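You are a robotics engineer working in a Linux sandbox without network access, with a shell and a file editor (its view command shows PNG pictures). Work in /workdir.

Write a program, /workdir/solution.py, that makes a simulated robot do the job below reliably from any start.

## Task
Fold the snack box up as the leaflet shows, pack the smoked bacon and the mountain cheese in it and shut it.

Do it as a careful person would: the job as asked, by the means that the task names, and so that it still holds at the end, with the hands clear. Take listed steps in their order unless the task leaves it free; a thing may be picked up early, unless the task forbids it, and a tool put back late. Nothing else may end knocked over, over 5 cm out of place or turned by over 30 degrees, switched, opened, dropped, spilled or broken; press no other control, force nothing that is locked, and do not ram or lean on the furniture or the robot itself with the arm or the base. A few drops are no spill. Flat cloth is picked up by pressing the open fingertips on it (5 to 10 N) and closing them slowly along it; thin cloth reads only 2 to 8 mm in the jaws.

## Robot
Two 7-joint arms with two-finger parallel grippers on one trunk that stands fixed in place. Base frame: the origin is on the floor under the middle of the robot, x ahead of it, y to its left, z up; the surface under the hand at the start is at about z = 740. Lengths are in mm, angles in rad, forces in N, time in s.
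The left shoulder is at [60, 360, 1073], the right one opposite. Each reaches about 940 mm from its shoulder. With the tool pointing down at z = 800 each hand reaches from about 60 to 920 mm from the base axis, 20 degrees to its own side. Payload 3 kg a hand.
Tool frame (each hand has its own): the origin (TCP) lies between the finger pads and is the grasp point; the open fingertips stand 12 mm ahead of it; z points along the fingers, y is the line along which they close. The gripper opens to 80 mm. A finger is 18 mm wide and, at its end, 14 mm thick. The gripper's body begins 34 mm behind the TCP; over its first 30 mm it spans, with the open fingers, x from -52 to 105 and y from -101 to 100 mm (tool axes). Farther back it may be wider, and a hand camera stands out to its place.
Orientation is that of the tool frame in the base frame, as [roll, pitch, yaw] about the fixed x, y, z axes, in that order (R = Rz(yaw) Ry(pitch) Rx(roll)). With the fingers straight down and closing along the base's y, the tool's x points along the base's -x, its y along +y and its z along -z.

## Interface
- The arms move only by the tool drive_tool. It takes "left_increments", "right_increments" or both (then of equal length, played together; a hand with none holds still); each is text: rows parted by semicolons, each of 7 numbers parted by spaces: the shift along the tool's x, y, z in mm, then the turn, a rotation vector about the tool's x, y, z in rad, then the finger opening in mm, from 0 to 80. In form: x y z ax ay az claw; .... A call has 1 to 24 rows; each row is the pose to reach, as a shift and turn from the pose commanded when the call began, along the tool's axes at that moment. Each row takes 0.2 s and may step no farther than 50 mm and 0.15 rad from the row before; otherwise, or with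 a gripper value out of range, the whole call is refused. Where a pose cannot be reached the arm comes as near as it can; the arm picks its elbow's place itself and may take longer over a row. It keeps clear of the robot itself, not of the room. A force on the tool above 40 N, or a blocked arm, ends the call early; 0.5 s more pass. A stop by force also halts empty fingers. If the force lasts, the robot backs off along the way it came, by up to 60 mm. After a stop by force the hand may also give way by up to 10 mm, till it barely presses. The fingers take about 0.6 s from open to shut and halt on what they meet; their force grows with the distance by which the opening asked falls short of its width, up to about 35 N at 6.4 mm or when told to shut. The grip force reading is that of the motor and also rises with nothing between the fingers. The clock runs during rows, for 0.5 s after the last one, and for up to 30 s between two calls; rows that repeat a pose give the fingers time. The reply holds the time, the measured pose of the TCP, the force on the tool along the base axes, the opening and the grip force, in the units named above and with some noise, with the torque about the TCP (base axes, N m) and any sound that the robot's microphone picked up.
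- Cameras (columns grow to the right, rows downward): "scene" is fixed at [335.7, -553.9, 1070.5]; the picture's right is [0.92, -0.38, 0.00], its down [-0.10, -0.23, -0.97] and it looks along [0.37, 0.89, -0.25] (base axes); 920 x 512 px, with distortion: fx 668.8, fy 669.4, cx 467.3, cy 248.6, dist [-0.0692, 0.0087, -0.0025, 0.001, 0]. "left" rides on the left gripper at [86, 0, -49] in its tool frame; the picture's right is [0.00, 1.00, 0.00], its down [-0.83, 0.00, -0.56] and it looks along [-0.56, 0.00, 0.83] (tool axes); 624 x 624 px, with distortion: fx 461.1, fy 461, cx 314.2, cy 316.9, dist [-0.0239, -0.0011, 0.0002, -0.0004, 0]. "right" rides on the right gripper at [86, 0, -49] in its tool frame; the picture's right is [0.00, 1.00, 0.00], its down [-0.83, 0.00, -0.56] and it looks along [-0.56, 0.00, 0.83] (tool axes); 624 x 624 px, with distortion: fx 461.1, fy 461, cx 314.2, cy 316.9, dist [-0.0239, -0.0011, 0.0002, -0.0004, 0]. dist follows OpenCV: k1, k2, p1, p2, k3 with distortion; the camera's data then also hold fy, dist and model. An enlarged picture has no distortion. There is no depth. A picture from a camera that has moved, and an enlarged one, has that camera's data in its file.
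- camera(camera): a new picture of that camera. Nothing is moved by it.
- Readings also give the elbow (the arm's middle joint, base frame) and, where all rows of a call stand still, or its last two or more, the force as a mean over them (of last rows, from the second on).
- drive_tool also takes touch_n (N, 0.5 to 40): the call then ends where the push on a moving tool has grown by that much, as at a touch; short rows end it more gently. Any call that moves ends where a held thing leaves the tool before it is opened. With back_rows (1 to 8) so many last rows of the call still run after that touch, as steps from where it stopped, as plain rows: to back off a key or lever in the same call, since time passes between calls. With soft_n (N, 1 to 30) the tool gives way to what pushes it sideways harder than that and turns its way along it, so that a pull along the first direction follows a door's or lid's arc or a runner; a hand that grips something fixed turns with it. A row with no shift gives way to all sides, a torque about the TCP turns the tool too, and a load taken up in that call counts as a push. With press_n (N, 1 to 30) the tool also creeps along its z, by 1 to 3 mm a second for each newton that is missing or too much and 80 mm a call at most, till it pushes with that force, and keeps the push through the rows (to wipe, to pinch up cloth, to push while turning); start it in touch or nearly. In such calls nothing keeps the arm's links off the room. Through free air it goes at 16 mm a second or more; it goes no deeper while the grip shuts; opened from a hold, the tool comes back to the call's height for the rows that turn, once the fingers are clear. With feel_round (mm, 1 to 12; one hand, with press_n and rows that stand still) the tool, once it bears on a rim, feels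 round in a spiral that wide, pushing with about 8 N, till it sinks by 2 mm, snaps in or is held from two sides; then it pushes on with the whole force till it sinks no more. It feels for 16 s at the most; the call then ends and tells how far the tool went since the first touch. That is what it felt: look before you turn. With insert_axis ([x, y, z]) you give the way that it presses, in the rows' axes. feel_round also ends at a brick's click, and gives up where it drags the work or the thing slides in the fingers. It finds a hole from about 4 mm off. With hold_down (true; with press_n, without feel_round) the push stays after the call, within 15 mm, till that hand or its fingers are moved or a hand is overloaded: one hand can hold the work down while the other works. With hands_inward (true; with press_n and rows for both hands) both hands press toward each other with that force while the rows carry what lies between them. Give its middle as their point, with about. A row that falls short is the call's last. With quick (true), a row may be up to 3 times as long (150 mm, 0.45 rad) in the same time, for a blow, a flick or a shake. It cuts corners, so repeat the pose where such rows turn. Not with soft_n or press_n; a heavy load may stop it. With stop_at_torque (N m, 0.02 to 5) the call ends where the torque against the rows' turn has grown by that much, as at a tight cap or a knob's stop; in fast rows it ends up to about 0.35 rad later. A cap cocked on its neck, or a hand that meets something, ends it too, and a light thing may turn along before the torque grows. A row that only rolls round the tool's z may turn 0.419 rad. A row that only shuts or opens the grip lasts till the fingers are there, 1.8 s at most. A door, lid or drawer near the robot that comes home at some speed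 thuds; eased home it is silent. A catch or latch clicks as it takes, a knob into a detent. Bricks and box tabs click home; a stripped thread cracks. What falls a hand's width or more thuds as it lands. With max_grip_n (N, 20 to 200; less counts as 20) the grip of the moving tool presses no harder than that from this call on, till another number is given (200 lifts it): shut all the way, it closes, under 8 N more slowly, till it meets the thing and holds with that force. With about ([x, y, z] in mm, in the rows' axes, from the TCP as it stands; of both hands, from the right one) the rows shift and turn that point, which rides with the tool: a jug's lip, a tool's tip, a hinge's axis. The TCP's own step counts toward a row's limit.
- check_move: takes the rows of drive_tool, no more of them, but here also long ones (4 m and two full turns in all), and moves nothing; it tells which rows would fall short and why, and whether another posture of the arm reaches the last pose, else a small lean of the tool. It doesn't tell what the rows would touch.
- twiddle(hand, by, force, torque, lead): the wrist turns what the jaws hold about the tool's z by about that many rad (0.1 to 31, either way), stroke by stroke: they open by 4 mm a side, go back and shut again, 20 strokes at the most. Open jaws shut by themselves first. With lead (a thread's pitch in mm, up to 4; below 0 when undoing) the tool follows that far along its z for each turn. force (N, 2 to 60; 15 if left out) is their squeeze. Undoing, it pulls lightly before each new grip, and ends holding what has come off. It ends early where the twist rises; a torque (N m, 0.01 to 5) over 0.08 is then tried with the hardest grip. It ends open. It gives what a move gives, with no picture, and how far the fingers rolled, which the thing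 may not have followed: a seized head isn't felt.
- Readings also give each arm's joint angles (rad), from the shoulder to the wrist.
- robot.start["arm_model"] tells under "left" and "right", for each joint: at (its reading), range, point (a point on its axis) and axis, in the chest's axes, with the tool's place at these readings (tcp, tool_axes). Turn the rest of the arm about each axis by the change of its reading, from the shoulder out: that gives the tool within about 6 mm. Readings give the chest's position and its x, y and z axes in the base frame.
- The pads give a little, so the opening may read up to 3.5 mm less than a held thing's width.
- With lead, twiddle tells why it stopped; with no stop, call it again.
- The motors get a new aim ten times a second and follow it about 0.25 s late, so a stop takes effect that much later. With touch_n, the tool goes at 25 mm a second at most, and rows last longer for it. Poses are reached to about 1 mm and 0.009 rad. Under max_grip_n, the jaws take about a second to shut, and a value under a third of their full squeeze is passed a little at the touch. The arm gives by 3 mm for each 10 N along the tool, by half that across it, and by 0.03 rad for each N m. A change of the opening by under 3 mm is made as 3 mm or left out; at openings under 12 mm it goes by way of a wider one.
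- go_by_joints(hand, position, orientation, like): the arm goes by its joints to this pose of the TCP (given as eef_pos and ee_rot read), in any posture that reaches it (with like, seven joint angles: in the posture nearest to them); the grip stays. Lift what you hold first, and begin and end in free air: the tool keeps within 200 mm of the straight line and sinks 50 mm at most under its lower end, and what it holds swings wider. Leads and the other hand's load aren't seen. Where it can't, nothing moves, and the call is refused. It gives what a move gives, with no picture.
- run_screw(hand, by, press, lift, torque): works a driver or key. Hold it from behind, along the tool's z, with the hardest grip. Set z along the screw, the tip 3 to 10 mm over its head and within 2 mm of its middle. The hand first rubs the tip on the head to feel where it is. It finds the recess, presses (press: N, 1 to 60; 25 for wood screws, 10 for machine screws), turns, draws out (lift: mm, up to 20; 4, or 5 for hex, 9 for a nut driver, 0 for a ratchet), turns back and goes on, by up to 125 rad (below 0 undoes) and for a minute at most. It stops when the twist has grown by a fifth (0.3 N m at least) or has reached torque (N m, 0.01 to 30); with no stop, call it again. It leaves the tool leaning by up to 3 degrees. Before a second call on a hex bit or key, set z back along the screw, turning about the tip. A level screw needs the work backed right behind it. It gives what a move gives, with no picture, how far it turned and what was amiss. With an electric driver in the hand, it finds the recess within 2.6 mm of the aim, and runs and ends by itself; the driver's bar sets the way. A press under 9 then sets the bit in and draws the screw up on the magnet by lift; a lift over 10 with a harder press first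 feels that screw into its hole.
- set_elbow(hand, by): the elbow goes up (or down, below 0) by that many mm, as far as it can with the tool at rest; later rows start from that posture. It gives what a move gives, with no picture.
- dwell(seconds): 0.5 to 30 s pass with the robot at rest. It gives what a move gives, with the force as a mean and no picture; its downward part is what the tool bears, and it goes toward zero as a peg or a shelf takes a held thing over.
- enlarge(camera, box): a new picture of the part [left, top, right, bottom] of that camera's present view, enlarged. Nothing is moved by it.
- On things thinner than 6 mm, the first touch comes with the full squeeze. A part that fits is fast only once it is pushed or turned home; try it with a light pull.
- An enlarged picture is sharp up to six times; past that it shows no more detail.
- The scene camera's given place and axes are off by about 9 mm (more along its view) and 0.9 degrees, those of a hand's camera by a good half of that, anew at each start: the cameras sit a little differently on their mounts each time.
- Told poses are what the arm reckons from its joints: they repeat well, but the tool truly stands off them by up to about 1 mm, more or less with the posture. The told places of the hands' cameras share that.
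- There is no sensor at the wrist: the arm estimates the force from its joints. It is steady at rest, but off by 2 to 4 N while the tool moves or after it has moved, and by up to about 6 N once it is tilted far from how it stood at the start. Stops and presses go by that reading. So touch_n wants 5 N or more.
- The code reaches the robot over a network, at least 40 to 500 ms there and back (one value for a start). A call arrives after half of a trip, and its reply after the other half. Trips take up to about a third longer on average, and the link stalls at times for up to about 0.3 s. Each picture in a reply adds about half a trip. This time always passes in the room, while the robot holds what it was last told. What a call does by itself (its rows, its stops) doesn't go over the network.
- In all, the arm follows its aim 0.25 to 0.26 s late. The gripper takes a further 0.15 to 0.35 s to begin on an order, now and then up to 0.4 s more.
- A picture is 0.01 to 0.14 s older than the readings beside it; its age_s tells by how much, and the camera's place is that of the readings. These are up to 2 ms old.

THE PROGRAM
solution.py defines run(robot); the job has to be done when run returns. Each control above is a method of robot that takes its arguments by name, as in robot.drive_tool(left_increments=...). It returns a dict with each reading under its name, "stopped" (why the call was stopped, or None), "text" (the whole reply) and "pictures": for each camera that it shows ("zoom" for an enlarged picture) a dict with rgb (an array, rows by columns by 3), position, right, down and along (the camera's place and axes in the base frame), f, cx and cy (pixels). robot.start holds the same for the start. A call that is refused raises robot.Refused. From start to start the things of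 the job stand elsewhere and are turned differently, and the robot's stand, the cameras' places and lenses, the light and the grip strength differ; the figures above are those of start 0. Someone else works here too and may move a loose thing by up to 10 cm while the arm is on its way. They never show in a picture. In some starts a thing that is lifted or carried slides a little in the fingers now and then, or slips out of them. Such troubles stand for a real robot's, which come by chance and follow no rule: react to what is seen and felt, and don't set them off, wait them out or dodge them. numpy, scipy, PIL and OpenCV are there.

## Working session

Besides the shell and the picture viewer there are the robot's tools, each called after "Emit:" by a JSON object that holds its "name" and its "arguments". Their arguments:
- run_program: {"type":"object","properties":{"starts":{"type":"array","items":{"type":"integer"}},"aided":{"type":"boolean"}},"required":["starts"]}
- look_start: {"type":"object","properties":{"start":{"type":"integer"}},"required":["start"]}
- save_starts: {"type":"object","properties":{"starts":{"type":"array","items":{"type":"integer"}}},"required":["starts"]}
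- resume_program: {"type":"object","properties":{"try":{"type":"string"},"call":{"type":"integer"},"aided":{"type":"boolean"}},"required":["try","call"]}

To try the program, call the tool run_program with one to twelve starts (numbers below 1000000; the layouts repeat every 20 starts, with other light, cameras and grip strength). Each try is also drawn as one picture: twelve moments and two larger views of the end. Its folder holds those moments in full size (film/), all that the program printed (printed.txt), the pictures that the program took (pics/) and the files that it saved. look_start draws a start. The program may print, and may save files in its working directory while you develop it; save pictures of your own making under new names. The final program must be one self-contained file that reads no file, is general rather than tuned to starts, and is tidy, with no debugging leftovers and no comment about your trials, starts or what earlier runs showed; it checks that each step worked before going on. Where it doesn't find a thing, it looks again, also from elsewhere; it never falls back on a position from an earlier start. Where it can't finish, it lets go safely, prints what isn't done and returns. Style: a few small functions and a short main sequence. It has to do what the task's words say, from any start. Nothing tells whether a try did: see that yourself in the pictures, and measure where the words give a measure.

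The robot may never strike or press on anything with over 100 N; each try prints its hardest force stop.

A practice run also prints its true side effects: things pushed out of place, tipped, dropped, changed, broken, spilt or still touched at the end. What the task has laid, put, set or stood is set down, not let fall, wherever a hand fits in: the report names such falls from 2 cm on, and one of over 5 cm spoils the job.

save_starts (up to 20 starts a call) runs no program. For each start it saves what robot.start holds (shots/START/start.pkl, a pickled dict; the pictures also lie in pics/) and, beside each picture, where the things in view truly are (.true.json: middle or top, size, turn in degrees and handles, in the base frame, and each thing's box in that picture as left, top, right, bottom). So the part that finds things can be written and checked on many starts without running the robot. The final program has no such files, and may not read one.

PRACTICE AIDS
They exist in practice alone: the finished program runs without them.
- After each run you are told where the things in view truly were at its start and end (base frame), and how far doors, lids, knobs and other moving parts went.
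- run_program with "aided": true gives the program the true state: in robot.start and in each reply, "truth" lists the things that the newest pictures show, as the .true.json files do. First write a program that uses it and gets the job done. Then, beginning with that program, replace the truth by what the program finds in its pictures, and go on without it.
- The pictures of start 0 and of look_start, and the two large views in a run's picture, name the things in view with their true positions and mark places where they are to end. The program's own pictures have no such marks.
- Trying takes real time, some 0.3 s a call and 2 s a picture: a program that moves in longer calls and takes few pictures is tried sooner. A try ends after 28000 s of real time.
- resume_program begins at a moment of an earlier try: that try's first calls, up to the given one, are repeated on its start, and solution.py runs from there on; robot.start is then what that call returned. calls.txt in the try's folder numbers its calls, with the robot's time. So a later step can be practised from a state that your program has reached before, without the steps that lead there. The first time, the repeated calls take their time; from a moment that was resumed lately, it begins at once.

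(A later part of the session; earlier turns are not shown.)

```bash
cd /workdir; ls; ls runs | tail -5; cat dev/lib.py dev/lib2.py dev/lib3.py dev/e7.py
```

```text
dev
geo.py
lay.py
mont.py
pics
runs
shots
solution.py
start0
tab.py
view
vis.py
029_start6
030_start6
031_start6
032_start6
033_start6
import numpy as np, cv2
from scipy.spatial.transform import Rotation as Rot, Slerp
np.set_printoptions(precision=1, suppress=True, linewidth=200)
A = np.array
def unit(v): v=A(v,float); return v/np.linalg.norm(v)
def rot(axis,deg): return Rot.from_rotvec(unit(axis)*np.radians(deg)).as_matrix()
def pose(p,R):
    T=np.eye(4); T[:3,:3]=R; T[:3,3]=p; return T
def axes(z,y):
    z=unit(z); y=A(y,float); y=unit(y-z*(y@z)); return np.c_[np.cross(y,z),y,z]
def inv(T): return np.linalg.inv(T)
def at(T,p): return A(p,float)@T[:3,:3].T+T[:3,3]
def between(T0,T1,s):
    w=Rot.from_matrix(T0[:3,:3].T@T1[:3,:3]).as_rotvec()
    return pose(T0[:3,3]*(1-s)+T1[:3,3]*s, T0[:3,:3]@Rot.from_rotvec(w*s).as_matrix())
def gap(T0,T1):
    return np.linalg.norm(T0[:3,3]-T1[:3,3]), Rot.from_matrix(T0[:3,:3].T@T1[:3,:3]).magnitude()
class Rig:
    def __init__(s,robot):
        s.robot=robot; s.r=robot.start; s.cmd={}; s.grip={}
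        for h in ('left','right'): s.cmd[h]=s.meas(h); s.grip[h]=min(80.,max(0.,s.r[h+'_grip_width']))
    def meas(s,h): return pose(s.r[h+'_eef_pos'],Rot.from_euler('xyz',s.r[h+'_ee_rot']).as_matrix())
    def force(s,h): return A(s.r[h+'_contact_force'])
    def sync(s,h): s.cmd[h]=s.meas(h)
    def rows(s,h,way,step,turn):
        out=[]; T=s.cmd[h]; g=s.grip[h]
        for w in way:
            T1,g1=w if isinstance(w,tuple) else (w,g)
            if T1 is None: T1=T
            d,a=gap(T,T1); n=max(1,int(np.ceil(max(d/step,a/turn)-1e-6)))
            out+=[(between(T,T1,(k+1)/n),g+(g1-g)*(k+1)/n) for k in range(n)]
            T,g=T1,g1
        return out
    def check(s,**kw):
        args={}
        for h,way in kw.items():
            Ti=inv(s.cmd[h]); args[h+'_increments']='; '.join(' '.join('%.4f'%v for v in [*(Ti@T)[:3,3],*Rot.from_matrix((Ti@T)[:3,:3]).as_rotvec(),s.grip[h]]) for T in way)
        return s.robot.check_move(**args)
    def move(s,step=40,turn=.14,verbose=True,**kw):
        R={h:s.rows(h,kw.pop(h),step,turn) for h in ('left','right') if h in kw}
        n=max(map(len,R.values()))
        for r in R.values(): r+=[r[-1]]*(n-len(r))
        for k in range(0,n,24):
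            args={}
            for h,r in R.items():
                Ti=inv(s.cmd[h]); t=[]
                for T,g in r[k:k+24]:
                    D=Ti@T; t.append(' '.join('%.4f'%v for v in [*D[:3,3],*Rot.from_matrix(D[:3,:3]).as_rotvec(),g]))
                args[h+'_increments']='; '.join(t)
            s.r=s.robot.drive_tool(**args,**kw)
            for h,r in R.items(): s.cmd[h],s.grip[h]=r[k:k+24][-1]
            if verbose:
                for h in R:
                    d,a=gap(s.cmd[h],s.meas(h))
                    print('  t%.1f %s err'%(s.r['t'],h[0]),s.meas(h)[:3,3]-s.cmd[h][:3,3],'%.3f F'%a,s.force(h),'w',s.r[h+'_grip_width'],(s.r['stopped'] or '')[:60])
            odd=[l for l in s.r['text'].split('\n') if not l.startswith(('t:','left_','right_','chest','left joints allow','right joints allow','stopped','stops so far'))]
            if odd: print('  !!',odd)
            if any('out of reach' in l or 'short' in l for l in odd): print('q',s.r['left_joint angles'],s.r['right_joint angles']); raise SystemExit
            if s.r['stopped']:
                for h in R: s.sync(h)
                return False
        return True
def truth(r): return {t['name'].replace('snack box ',''):t for t in r.get('truth',[])}
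def box_from_truth(T):
    b=T['snack box']; y=np.radians(b['yaw'])
    return pose([b['centre'][0],b['centre'][1],740],rot([0,0,1],b['yaw']))
def angles(r): return {n:t['now'] for n,t in truth(r).items() if 'now' in t}
def box_from_truth(T):
    b=T['snack box']; yaw=b['yaw']
    P=[];Q=[]
    for n,q in (('left side',(-91.5,0)),('right side',(91.5,0)),('front wall',(0,-96.5)),('back wall',(0,96.5))):
        if n in T: P.append(T[n]['pivot'][:2]); Q.append(q)
    P.append(b['centre'][:2]); Q.append((0,0))
    if 'lid' in T and abs(T['back wall']['now'] if 'back wall' in T else 9)<5: P.append(T['lid']['pivot'][:2]); Q.append((0,144.5))
    if 'lid' in T and abs(T['lid']['now'])<5 and abs(T['back wall']['now'] if 'back wall' in T else 9)<5: P.append(T['lid']['centre'][:2]); Q.append((0,236.3))
    P=A(P,float);Q=A(Q,float)
    if len(P)>=3:
        p=P-P.mean(0);q=Q-Q.mean(0); y=np.degrees(np.arctan2((q[:,0]*p[:,1]-q[:,1]*p[:,0]).sum(),(p*q).sum()))
        yaw=np.clip(y,yaw-.5,yaw+.5)
    R=rot([0,0,1],yaw); c=(P-Q@R[:2,:2].T).mean(0)
    return pose([c[0],c[1],740],R)
DOWN=A([0,0,-1.])
def hand(x,lean=0,toward=None):
    """x: where the camera side points (2d); the wrist leans by lean degrees toward `toward`"""
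    x=unit([x[0],x[1],0]); R=np.c_[x,np.cross(DOWN,x),DOWN]
    if lean: R=rot(np.cross([0,0,1],[toward[0],toward[1],0]),lean)@R
    return R
def corners(w): return A([[x,y,12] for x in (-9,9) for y in (-w/2-14,w/2+14)])
def low(p,R,w=0):
    """pose with the tip's middle over p[:2] and its lowest corner at height p[2]"""
    c=corners(w)@R.T; return pose(A([p[0],p[1],p[2]])-A([c[:,0].mean(),c[:,1].mean(),c[:,2].min()]),R)
def lead(p,R,d,w=0):
    """pose whose tip edge that leads along d is at p"""
    c=corners(w)@R.T; k=np.argsort(-(c@A([d[0],d[1],0])))[:2]; return pose(A(p,float)-c[k].mean(0),R)
class X:
    def __init__(s,robot):
        s.robot=robot; s.g=Rig(robot); s.T={}; s.B=None; s.st('start')
    def st(s,tag,pic=None,fix=False):
        g=s.g
        if pic: g.r={**g.r,**s.robot.camera(camera=pic)}
        T=truth(g.r); B=s.B
        if 'snack box' in T: B=box_from_truth(T)
        if fix or s.B is None: s.B=B
        s.T.update(T)
        b=T.get('snack box',{})
        print('%5.0f'%g.r.get('t',0),tag,' '.join('%s=%d'%(''.join(w[0] for w in k.split()),round(v)) for k,v in sorted(angles(g.r).items()) if abs(v)>1.5),B[:2,3] if B is not None else '',b.get('yaw'),'tilt',b.get('tilt'),g.force('left'),g.force('right'))
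    def ang(s,n): return s.T[n]['now']
    def go(s,verbose=False,**kw):
        for h in ('left','right'):
            if h in kw: kw[h]=[(None if w[0] is None else s.B@w[0],w[1]) if isinstance(w,tuple) else None if w is None else s.B@w for w in kw[h]]
        ok=s.g.move(verbose=verbose,**kw)
        if not ok: print('   STOP',s.g.r['stopped'].replace('the force on the tool passed its limit','').replace('(the readings are from after the stop)','')[:70])
        return ok
    def now(s,h): return inv(s.B)@s.g.cmd[h]
    def up(s,h,dz):
        T=s.now(h).copy(); T[2,3]+=dz; return T
def shifted(T,d):
    T=T.copy(); T[:3,3]+=d; return T
def drag(x,G,vl=200,vr=-60):
    RH=hand([0,1],25,[0,-1]); RL=hand([-1,0],15,[0,1])
    H=lambda z: low([0,vr,z],RH,0); L=lambda z: low([0,vl,z],RL,0)
    B0=x.B.copy()
    x.go(right=[(H(100),0),H(12)],left=[(L(100),0),L(12)])
    x.go(right=[H(-4)],left=[L(-4)],step=4); x.st('press')
    n=int(max(np.linalg.norm(at(G,p)-at(B0,p)) for p in ([0,vl,0],[0,vr,0]))/6)+1
    S=[inv(B0)@between(B0,G,(k+1)/n) for k in range(n)]
    x.go(right=[s@H(-4) for s in S],left=[s@L(-4) for s in S]); x.st('dragged')
    x.go(right=[x.up('right',30)],left=[x.up('left',30)],step=10); x.st('up',fix=True)

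def tip(R,p,d,w=0):
    """fingertips reach p along the level direction d, their lowest corner is at p's height and abreast of p"""
    c=corners(w)@R.T; d=unit([d[0],d[1],0]); t=A([-d[1],d[0],0]); k=np.exp(-(c[:,2]-c[:,2].min())/1.5)
    return pose(A(p,float)-d*(c@d).max()-t*(k@(c@t)/k.sum())-A([0,0,c[:,2].min()]),R)
SIDE={'left':1,'right':-1}
def flank(h,roll): s=SIDE[h]; return hand([s,0],roll,[0,s])
def hold(x,h,R,p,w=0,deep=10):
    H=lambda z: tip(R,[p[0],p[1],z],[1,0],w) if w==0 else low([p[0],p[1],z],R,w)
    T=x.now(h); top=max(T[2,3],H(75)[2,3])
    x.go(**{h:[(shifted(T,[0,0,top-T[2,3]]),x.g.grip[h]),(shifted(H(75),[0,0,top-H(75)[2,3]]),w),H(12)]})
    x.go(**{h:[H(3-deep)]},step=4); x.st('hold')
def lift(x,h,R,hinge,out,depth,z0,pre,top=58):
    hinge=A([*hinge,0.]); out=A([*out,0.]); Z=A([0,0,1.])
    P=lambda r,z: tip(R,hinge+out*r+Z*z,-out)
    x.go(**{h:[(P(depth+6,70),0),P(depth+4,10)]})
    x.go(**{h:[P(depth+4,z0)]},step=4)
    x.go(**{h:[P(depth-pre,z0)]},step=4); x.st('pushed')
    ts=np.radians(np.arange(4,top+1,4*48/depth))
    x.go(**{h:[P(depth*np.cos(t)-pre,depth*np.sin(t)+z0) for t in ts]}); x.st('lifted')
    x.go(**{h:[P(depth+6,depth*.55)]},step=8); x.st('free')
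def pair(x,half,depth,v,a0,top=143,hold=0):
    def Q(h,a):
        t=np.radians(a); roll=np.interp(a,[20,90],[10,20]); s=SIDE[h]
        if a<=90: r,z=depth*np.cos(t)+1.5*np.sin(t)-3*np.sin(t),max(3,depth*np.sin(t)-12)
        else: r,z=(depth-11)*np.cos(t)+1.5*np.sin(t)-3*np.sin(t),1.5+(depth-13)*np.sin(t)+1.5*np.cos(t)
        return tip(flank(h,roll),[s*(half+r),v,z],[-s,0])
    both=lambda f: {h:f(h) for h in SIDE}
    S=lambda h,z: shifted(Q(h,a0),[SIDE[h]*12,0,z])
    x.go(**both(lambda h:[x.up(h,max(0,S(h,60)[2,3]-x.now(h)[2,3])),(S(h,60),0),S(h,0)]))
    for rng in (np.arange(a0,91,6),list(np.arange(96,top,6))+[top,top]):
        x.go(**both(lambda h:[Q(h,a) for a in rng]),step=10); x.st('to %d'%rng[-1])
    if hold: x.g.r=x.robot.dwell(seconds=hold); x.st('held')
    x.go(**both(lambda h:[Q(h,a) for a in np.arange(top,60,-10)])); x.st('rest')
    x.go(**both(lambda h:[x.up(h,70)]))
def ear(x,h,su,sv,R,top=145,z=27):
    hinge=A([su*91.5,sv*93.1,z]); c=corners(0)@R.T
    def P(a,off=0):
        t=np.radians(a); e=A([-su*np.sin(t),sv*np.cos(t),0]); n=A([su*np.cos(t),sv*np.sin(t),0]); m=c.mean(0)
        p=hinge+38*e+n*(1.5+off+((m-c)@n).max())
        return pose(p-A([m[0],m[1],c[:,2].min()]),R)
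    x.go(**{h:[(shifted(P(-20,10),[0,0,50]),0),P(-20,10)]})
    x.go(**{h:[P(a) for a in list(np.arange(-10,top,10))+[top,top]]}); x.st('ear top')
    x.go(**{h:[P(a) for a in np.arange(top,top-80,-15)]+[shifted(P(top-75),[0,0,50])]}); x.st('ear rest')
LP=hand([0,-1],25,[0,1]); RP=hand([0,1],35,[0,-1]); ST={'left':LP,'right':RP}
def hop(x,h,T,w,z=75):
    """rise, travel, and come down over T"""
    N=x.now(h); lowest=lambda P,w:(at(P,corners(w))[:,2]).min()
    up=max(0,z-lowest(N,x.g.grip[h])); dn=max(0,z-lowest(T,w))
    return [shifted(N,[0,0,up]),(shifted(T,[0,0,dn]),w),T]
def hold(x,h,R,p,w=70,deep=8,**other):
    H=lambda z: low([p[0],p[1],z],R,w)
    x.go(**{h:hop(x,h,H(12),w)},**other)
    x.go(**{h:[H(3-deep)]},step=4); x.st('hold')
def bend(x,h,R,hinge,out,depth,z0,pre,top,a0=0,wait=0):
    hinge=A([*hinge,0.]); out=A([*out,0.]); Z=A([0,0,1.])
    P=lambda r,z: tip(R,hinge+out*r+Z*z,-out)
    def Q(a):
        t=np.radians(a); p=np.interp(a,[25,60],[pre,3])
        if a<=90: return P(depth*np.cos(t)+1.5*np.sin(t)-p,np.clip(depth*np.sin(t)+z0,min(1,z0+5),depth-12))
        return P((depth-11)*np.cos(t)+1.5*np.sin(t)-3*np.sin(t),1.5+(depth-13.5)*np.sin(t)-1.5*np.cos(t)+3*np.cos(t))
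    x.go(**{h:hop(x,h,P(depth+4,10),0)})
    x.go(**{h:[P(depth+4,z0),P(depth-pre,z0)]},step=4); x.st('pushed')
    if z0>-3:
        x.go(**{h:[Q(a) for a in np.arange(4,29,4*48/depth)]}); x.st('first')
        x.go(**{h:[P(depth+3,15),P(depth+3,1),P(depth-pre,1)]},step=5); x.st('again')
        z0=-4
    x.go(**{h:[Q(a) for a in np.arange(4,91,4*48/depth)]}); x.st('lifted')
    x.go(**{h:[Q(a) for a in list(np.arange(96,top,6))+[top,top]]}); x.st('top')
    if wait: x.g.r=x.robot.dwell(seconds=wait); x.st('held')
    x.go(**{h:[Q(a) for a in np.arange(top,top-75,-10)]}); x.st('rest')
def joints(x):
    print('   q',A(x.g.r['left_joint angles']).round(2).tolist(),A(x.g.r['right_joint angles']).round(2).tolist(),x.g.r['left_elbow'],x.g.r['right_elbow'])
LV=hand([-1,0],10,[1,0]); RD=hand([-1,0],12,[0,-1]); LD=hand([-1,0],8,[0,1])
def ear(x,h,su,sv,R,side,top=145,z=27,wait=0):
    hinge=A([su*(91.5+(z+5)/np.tan(np.radians(side))),sv*93.1,z]); c=corners(0)@R.T
    def P(a,off=0):
        t=np.radians(a); e=A([-su*np.sin(t),sv*np.cos(t),0]); n=A([su*np.cos(t),sv*np.sin(t),0]); m=c.mean(0)
        p=hinge+36*e+n*(1.5+off+((m-c)@n).max())
        return pose(p-A([m[0],m[1],c[:,2].min()]),R)
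    x.go(**{h:hop(x,h,P(0,12),0)})
    x.go(**{h:[P(a) for a in np.arange(0,91,10)]}); x.st('ear 90')
    x.go(**{h:[P(a) for a in list(np.arange(100,top,10))+[top,top]]}); x.st('ear top')
    if wait: x.g.r=x.robot.dwell(seconds=wait); x.st('held')
    x.go(**{h:[P(a) for a in np.arange(top,top-80,-15)]+[shifted(P(top-75),[0,0,50])]}); x.st('ear rest')
def chain(a,b,c):
    """hinge of the inner wall (out, z) and its slope"""
    t=np.radians([a,a+b]); return A([48.1*np.cos(t[0])+6.9*np.cos(t[1]),1.5+48.1*np.sin(t[0])+6.9*np.sin(t[1])]),a+b+c
def finger(R,p,w,low=False):
    """pose with the +v finger's lower corner (inner one if low) at p"""
    s=np.sign(R[1,1]); return pose(A(p,float)-R@A([0,s*(w/2+(0 if low else 14)),12]),R)
def roll(r): return hand([-1,0],r,[0,-1])
def front_lift(x,u=0,edge=46.5):
    def P(r,z,ro=0): return tip(roll(ro),[u,-96.5-r,z-28*np.sin(np.radians(ro))],[0,1])
    def Q(a,b=None,lap=3):
        b=np.interp(a,[0,8,20,45,92],[0,10,17,24,32]) if b is None else b
        h,s=chain(a,b,.9*b); t=np.radians(s); ro=np.interp(s,[50,110],[0,25]); pre=np.interp(a,[0,20],[7,4])
        if s<=90: return P(h[0]+edge*np.cos(t)-pre,max(-1 if lap<5 else 3,h[1]+edge*np.sin(t)-lap),ro)
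        r=edge-lap
        return finger(roll(ro),[u,-96.5-(h[0]+r*np.cos(t)+(1.5-pre)*np.sin(t)),h[1]+r*np.sin(t)-(1.5-pre)*np.cos(t)],0)
    d=55+edge
    x.go(right=hop(x,'right',P(d+5,10),0))
    x.go(right=[P(d+5,-1),Q(0,lap=2.5)],step=4); x.st('pushed')
    x.go(right=[Q(a,lap=2.5) for a in np.arange(1,21,1.5)]); x.st('first')
    x.go(right=[P(d+5,30),P(d+5,4)],step=8); x.st('again')
    for rng in (np.arange(4,31,2),np.arange(33,61,3),np.arange(64,93,4)):
        x.go(right=[Q(a,lap=12) for a in rng],step=8); x.st('a %d'%rng[-1])
def straddle(s,ro,slack,u=0,r=33,pre=3):
    """rear finger on the inner wall (slope s), front finger slack mm outside the front wall"""
    h,_=chain(90,min(90,max(60,s-100)),0); t=np.radians(s); R=roll(ro)
    e=A([0,-np.cos(t),np.sin(t)]); n=A([0,-np.sin(t),-np.cos(t)]); y=R[:,1]*np.sign(R[1,1])
    p=A([u,-96.5-h[0],h[1]])+e*r+n*(1.5-pre)
    mid=p+n*7*abs(y@n); inner=mid-7*y
    w=(inner[1]+98+slack)/y[1]
    return pose(inner-y*w/2-R[:,2]*12,R),w
def run(robot):
    x=X(robot)
    hold(x,'right',RP,(-55,-25),w=80,deep=7)
    bend(x,'left',LP,(91.5,25),(1,0),47.5,-1,10,154,wait=6)
    x.go(left=[x.up('left',50)],right=[x.up('right',70),tip(RP,[-150,-65,70],[1,0])]); x.st('far',fix=True)
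    hold(x,'left',LV,(-10,50),w=80,deep=8)
    bend(x,'right',rot([0,-1,0],5)@RP,(-91.5,-65),(-1,0),47.5,-6,11,158,wait=6); joints(x)
    x.go(right=[shifted(x.up('right',50),[0,-80,0])]); x.go(left=[x.up('left',70)]); x.st('near',fix=True)
    hold(x,'right',RP,(0,-150),w=80,deep=6)
    ear(x,'left',-1,1,LD,88,148,wait=5)
    ear(x,'left',1,1,LD,88,148,wait=5)
    x.go(right=[x.up('right',70)],left=[x.up('left',20)]); x.st('back ears',fix=True)
    hold(x,'left',hand([-1,0],6,[1,0]),(0,132),w=80,deep=8); x.st('fix',fix=True)
    ear(x,'right',1,-1,RD,88,148,wait=5)
    ear(x,'right',-1,-1,RD,88,148,wait=5); x.st('fix',fix=True)
    front_lift(x)
    for s,ro,sl in ((160,15,25),(180,15,25),(185,15,0),(200,12,0),(215,9,0),(230,6,0),(245,0,0),(260,0,0)):
        x.go(right=[straddle(s,ro,sl),None],step=5); x.st('s %d'%s); print(x.g.r['right_grip_width'],x.g.r['right_grip_force'])
    T,w=straddle(270,0,0)
    x.go(right=[(shifted(T,[0,1.5,0]),0),None,None,None]); x.st('shut'); print(x.g.r['right_grip_width'],x.g.r['right_grip_force'])
    x.go(right=[x.up('right',-4)],step=2); x.st('down')
    x.go(right=[(None,30),None,None,x.up('right',60)],step=10); x.st('off','right')
```

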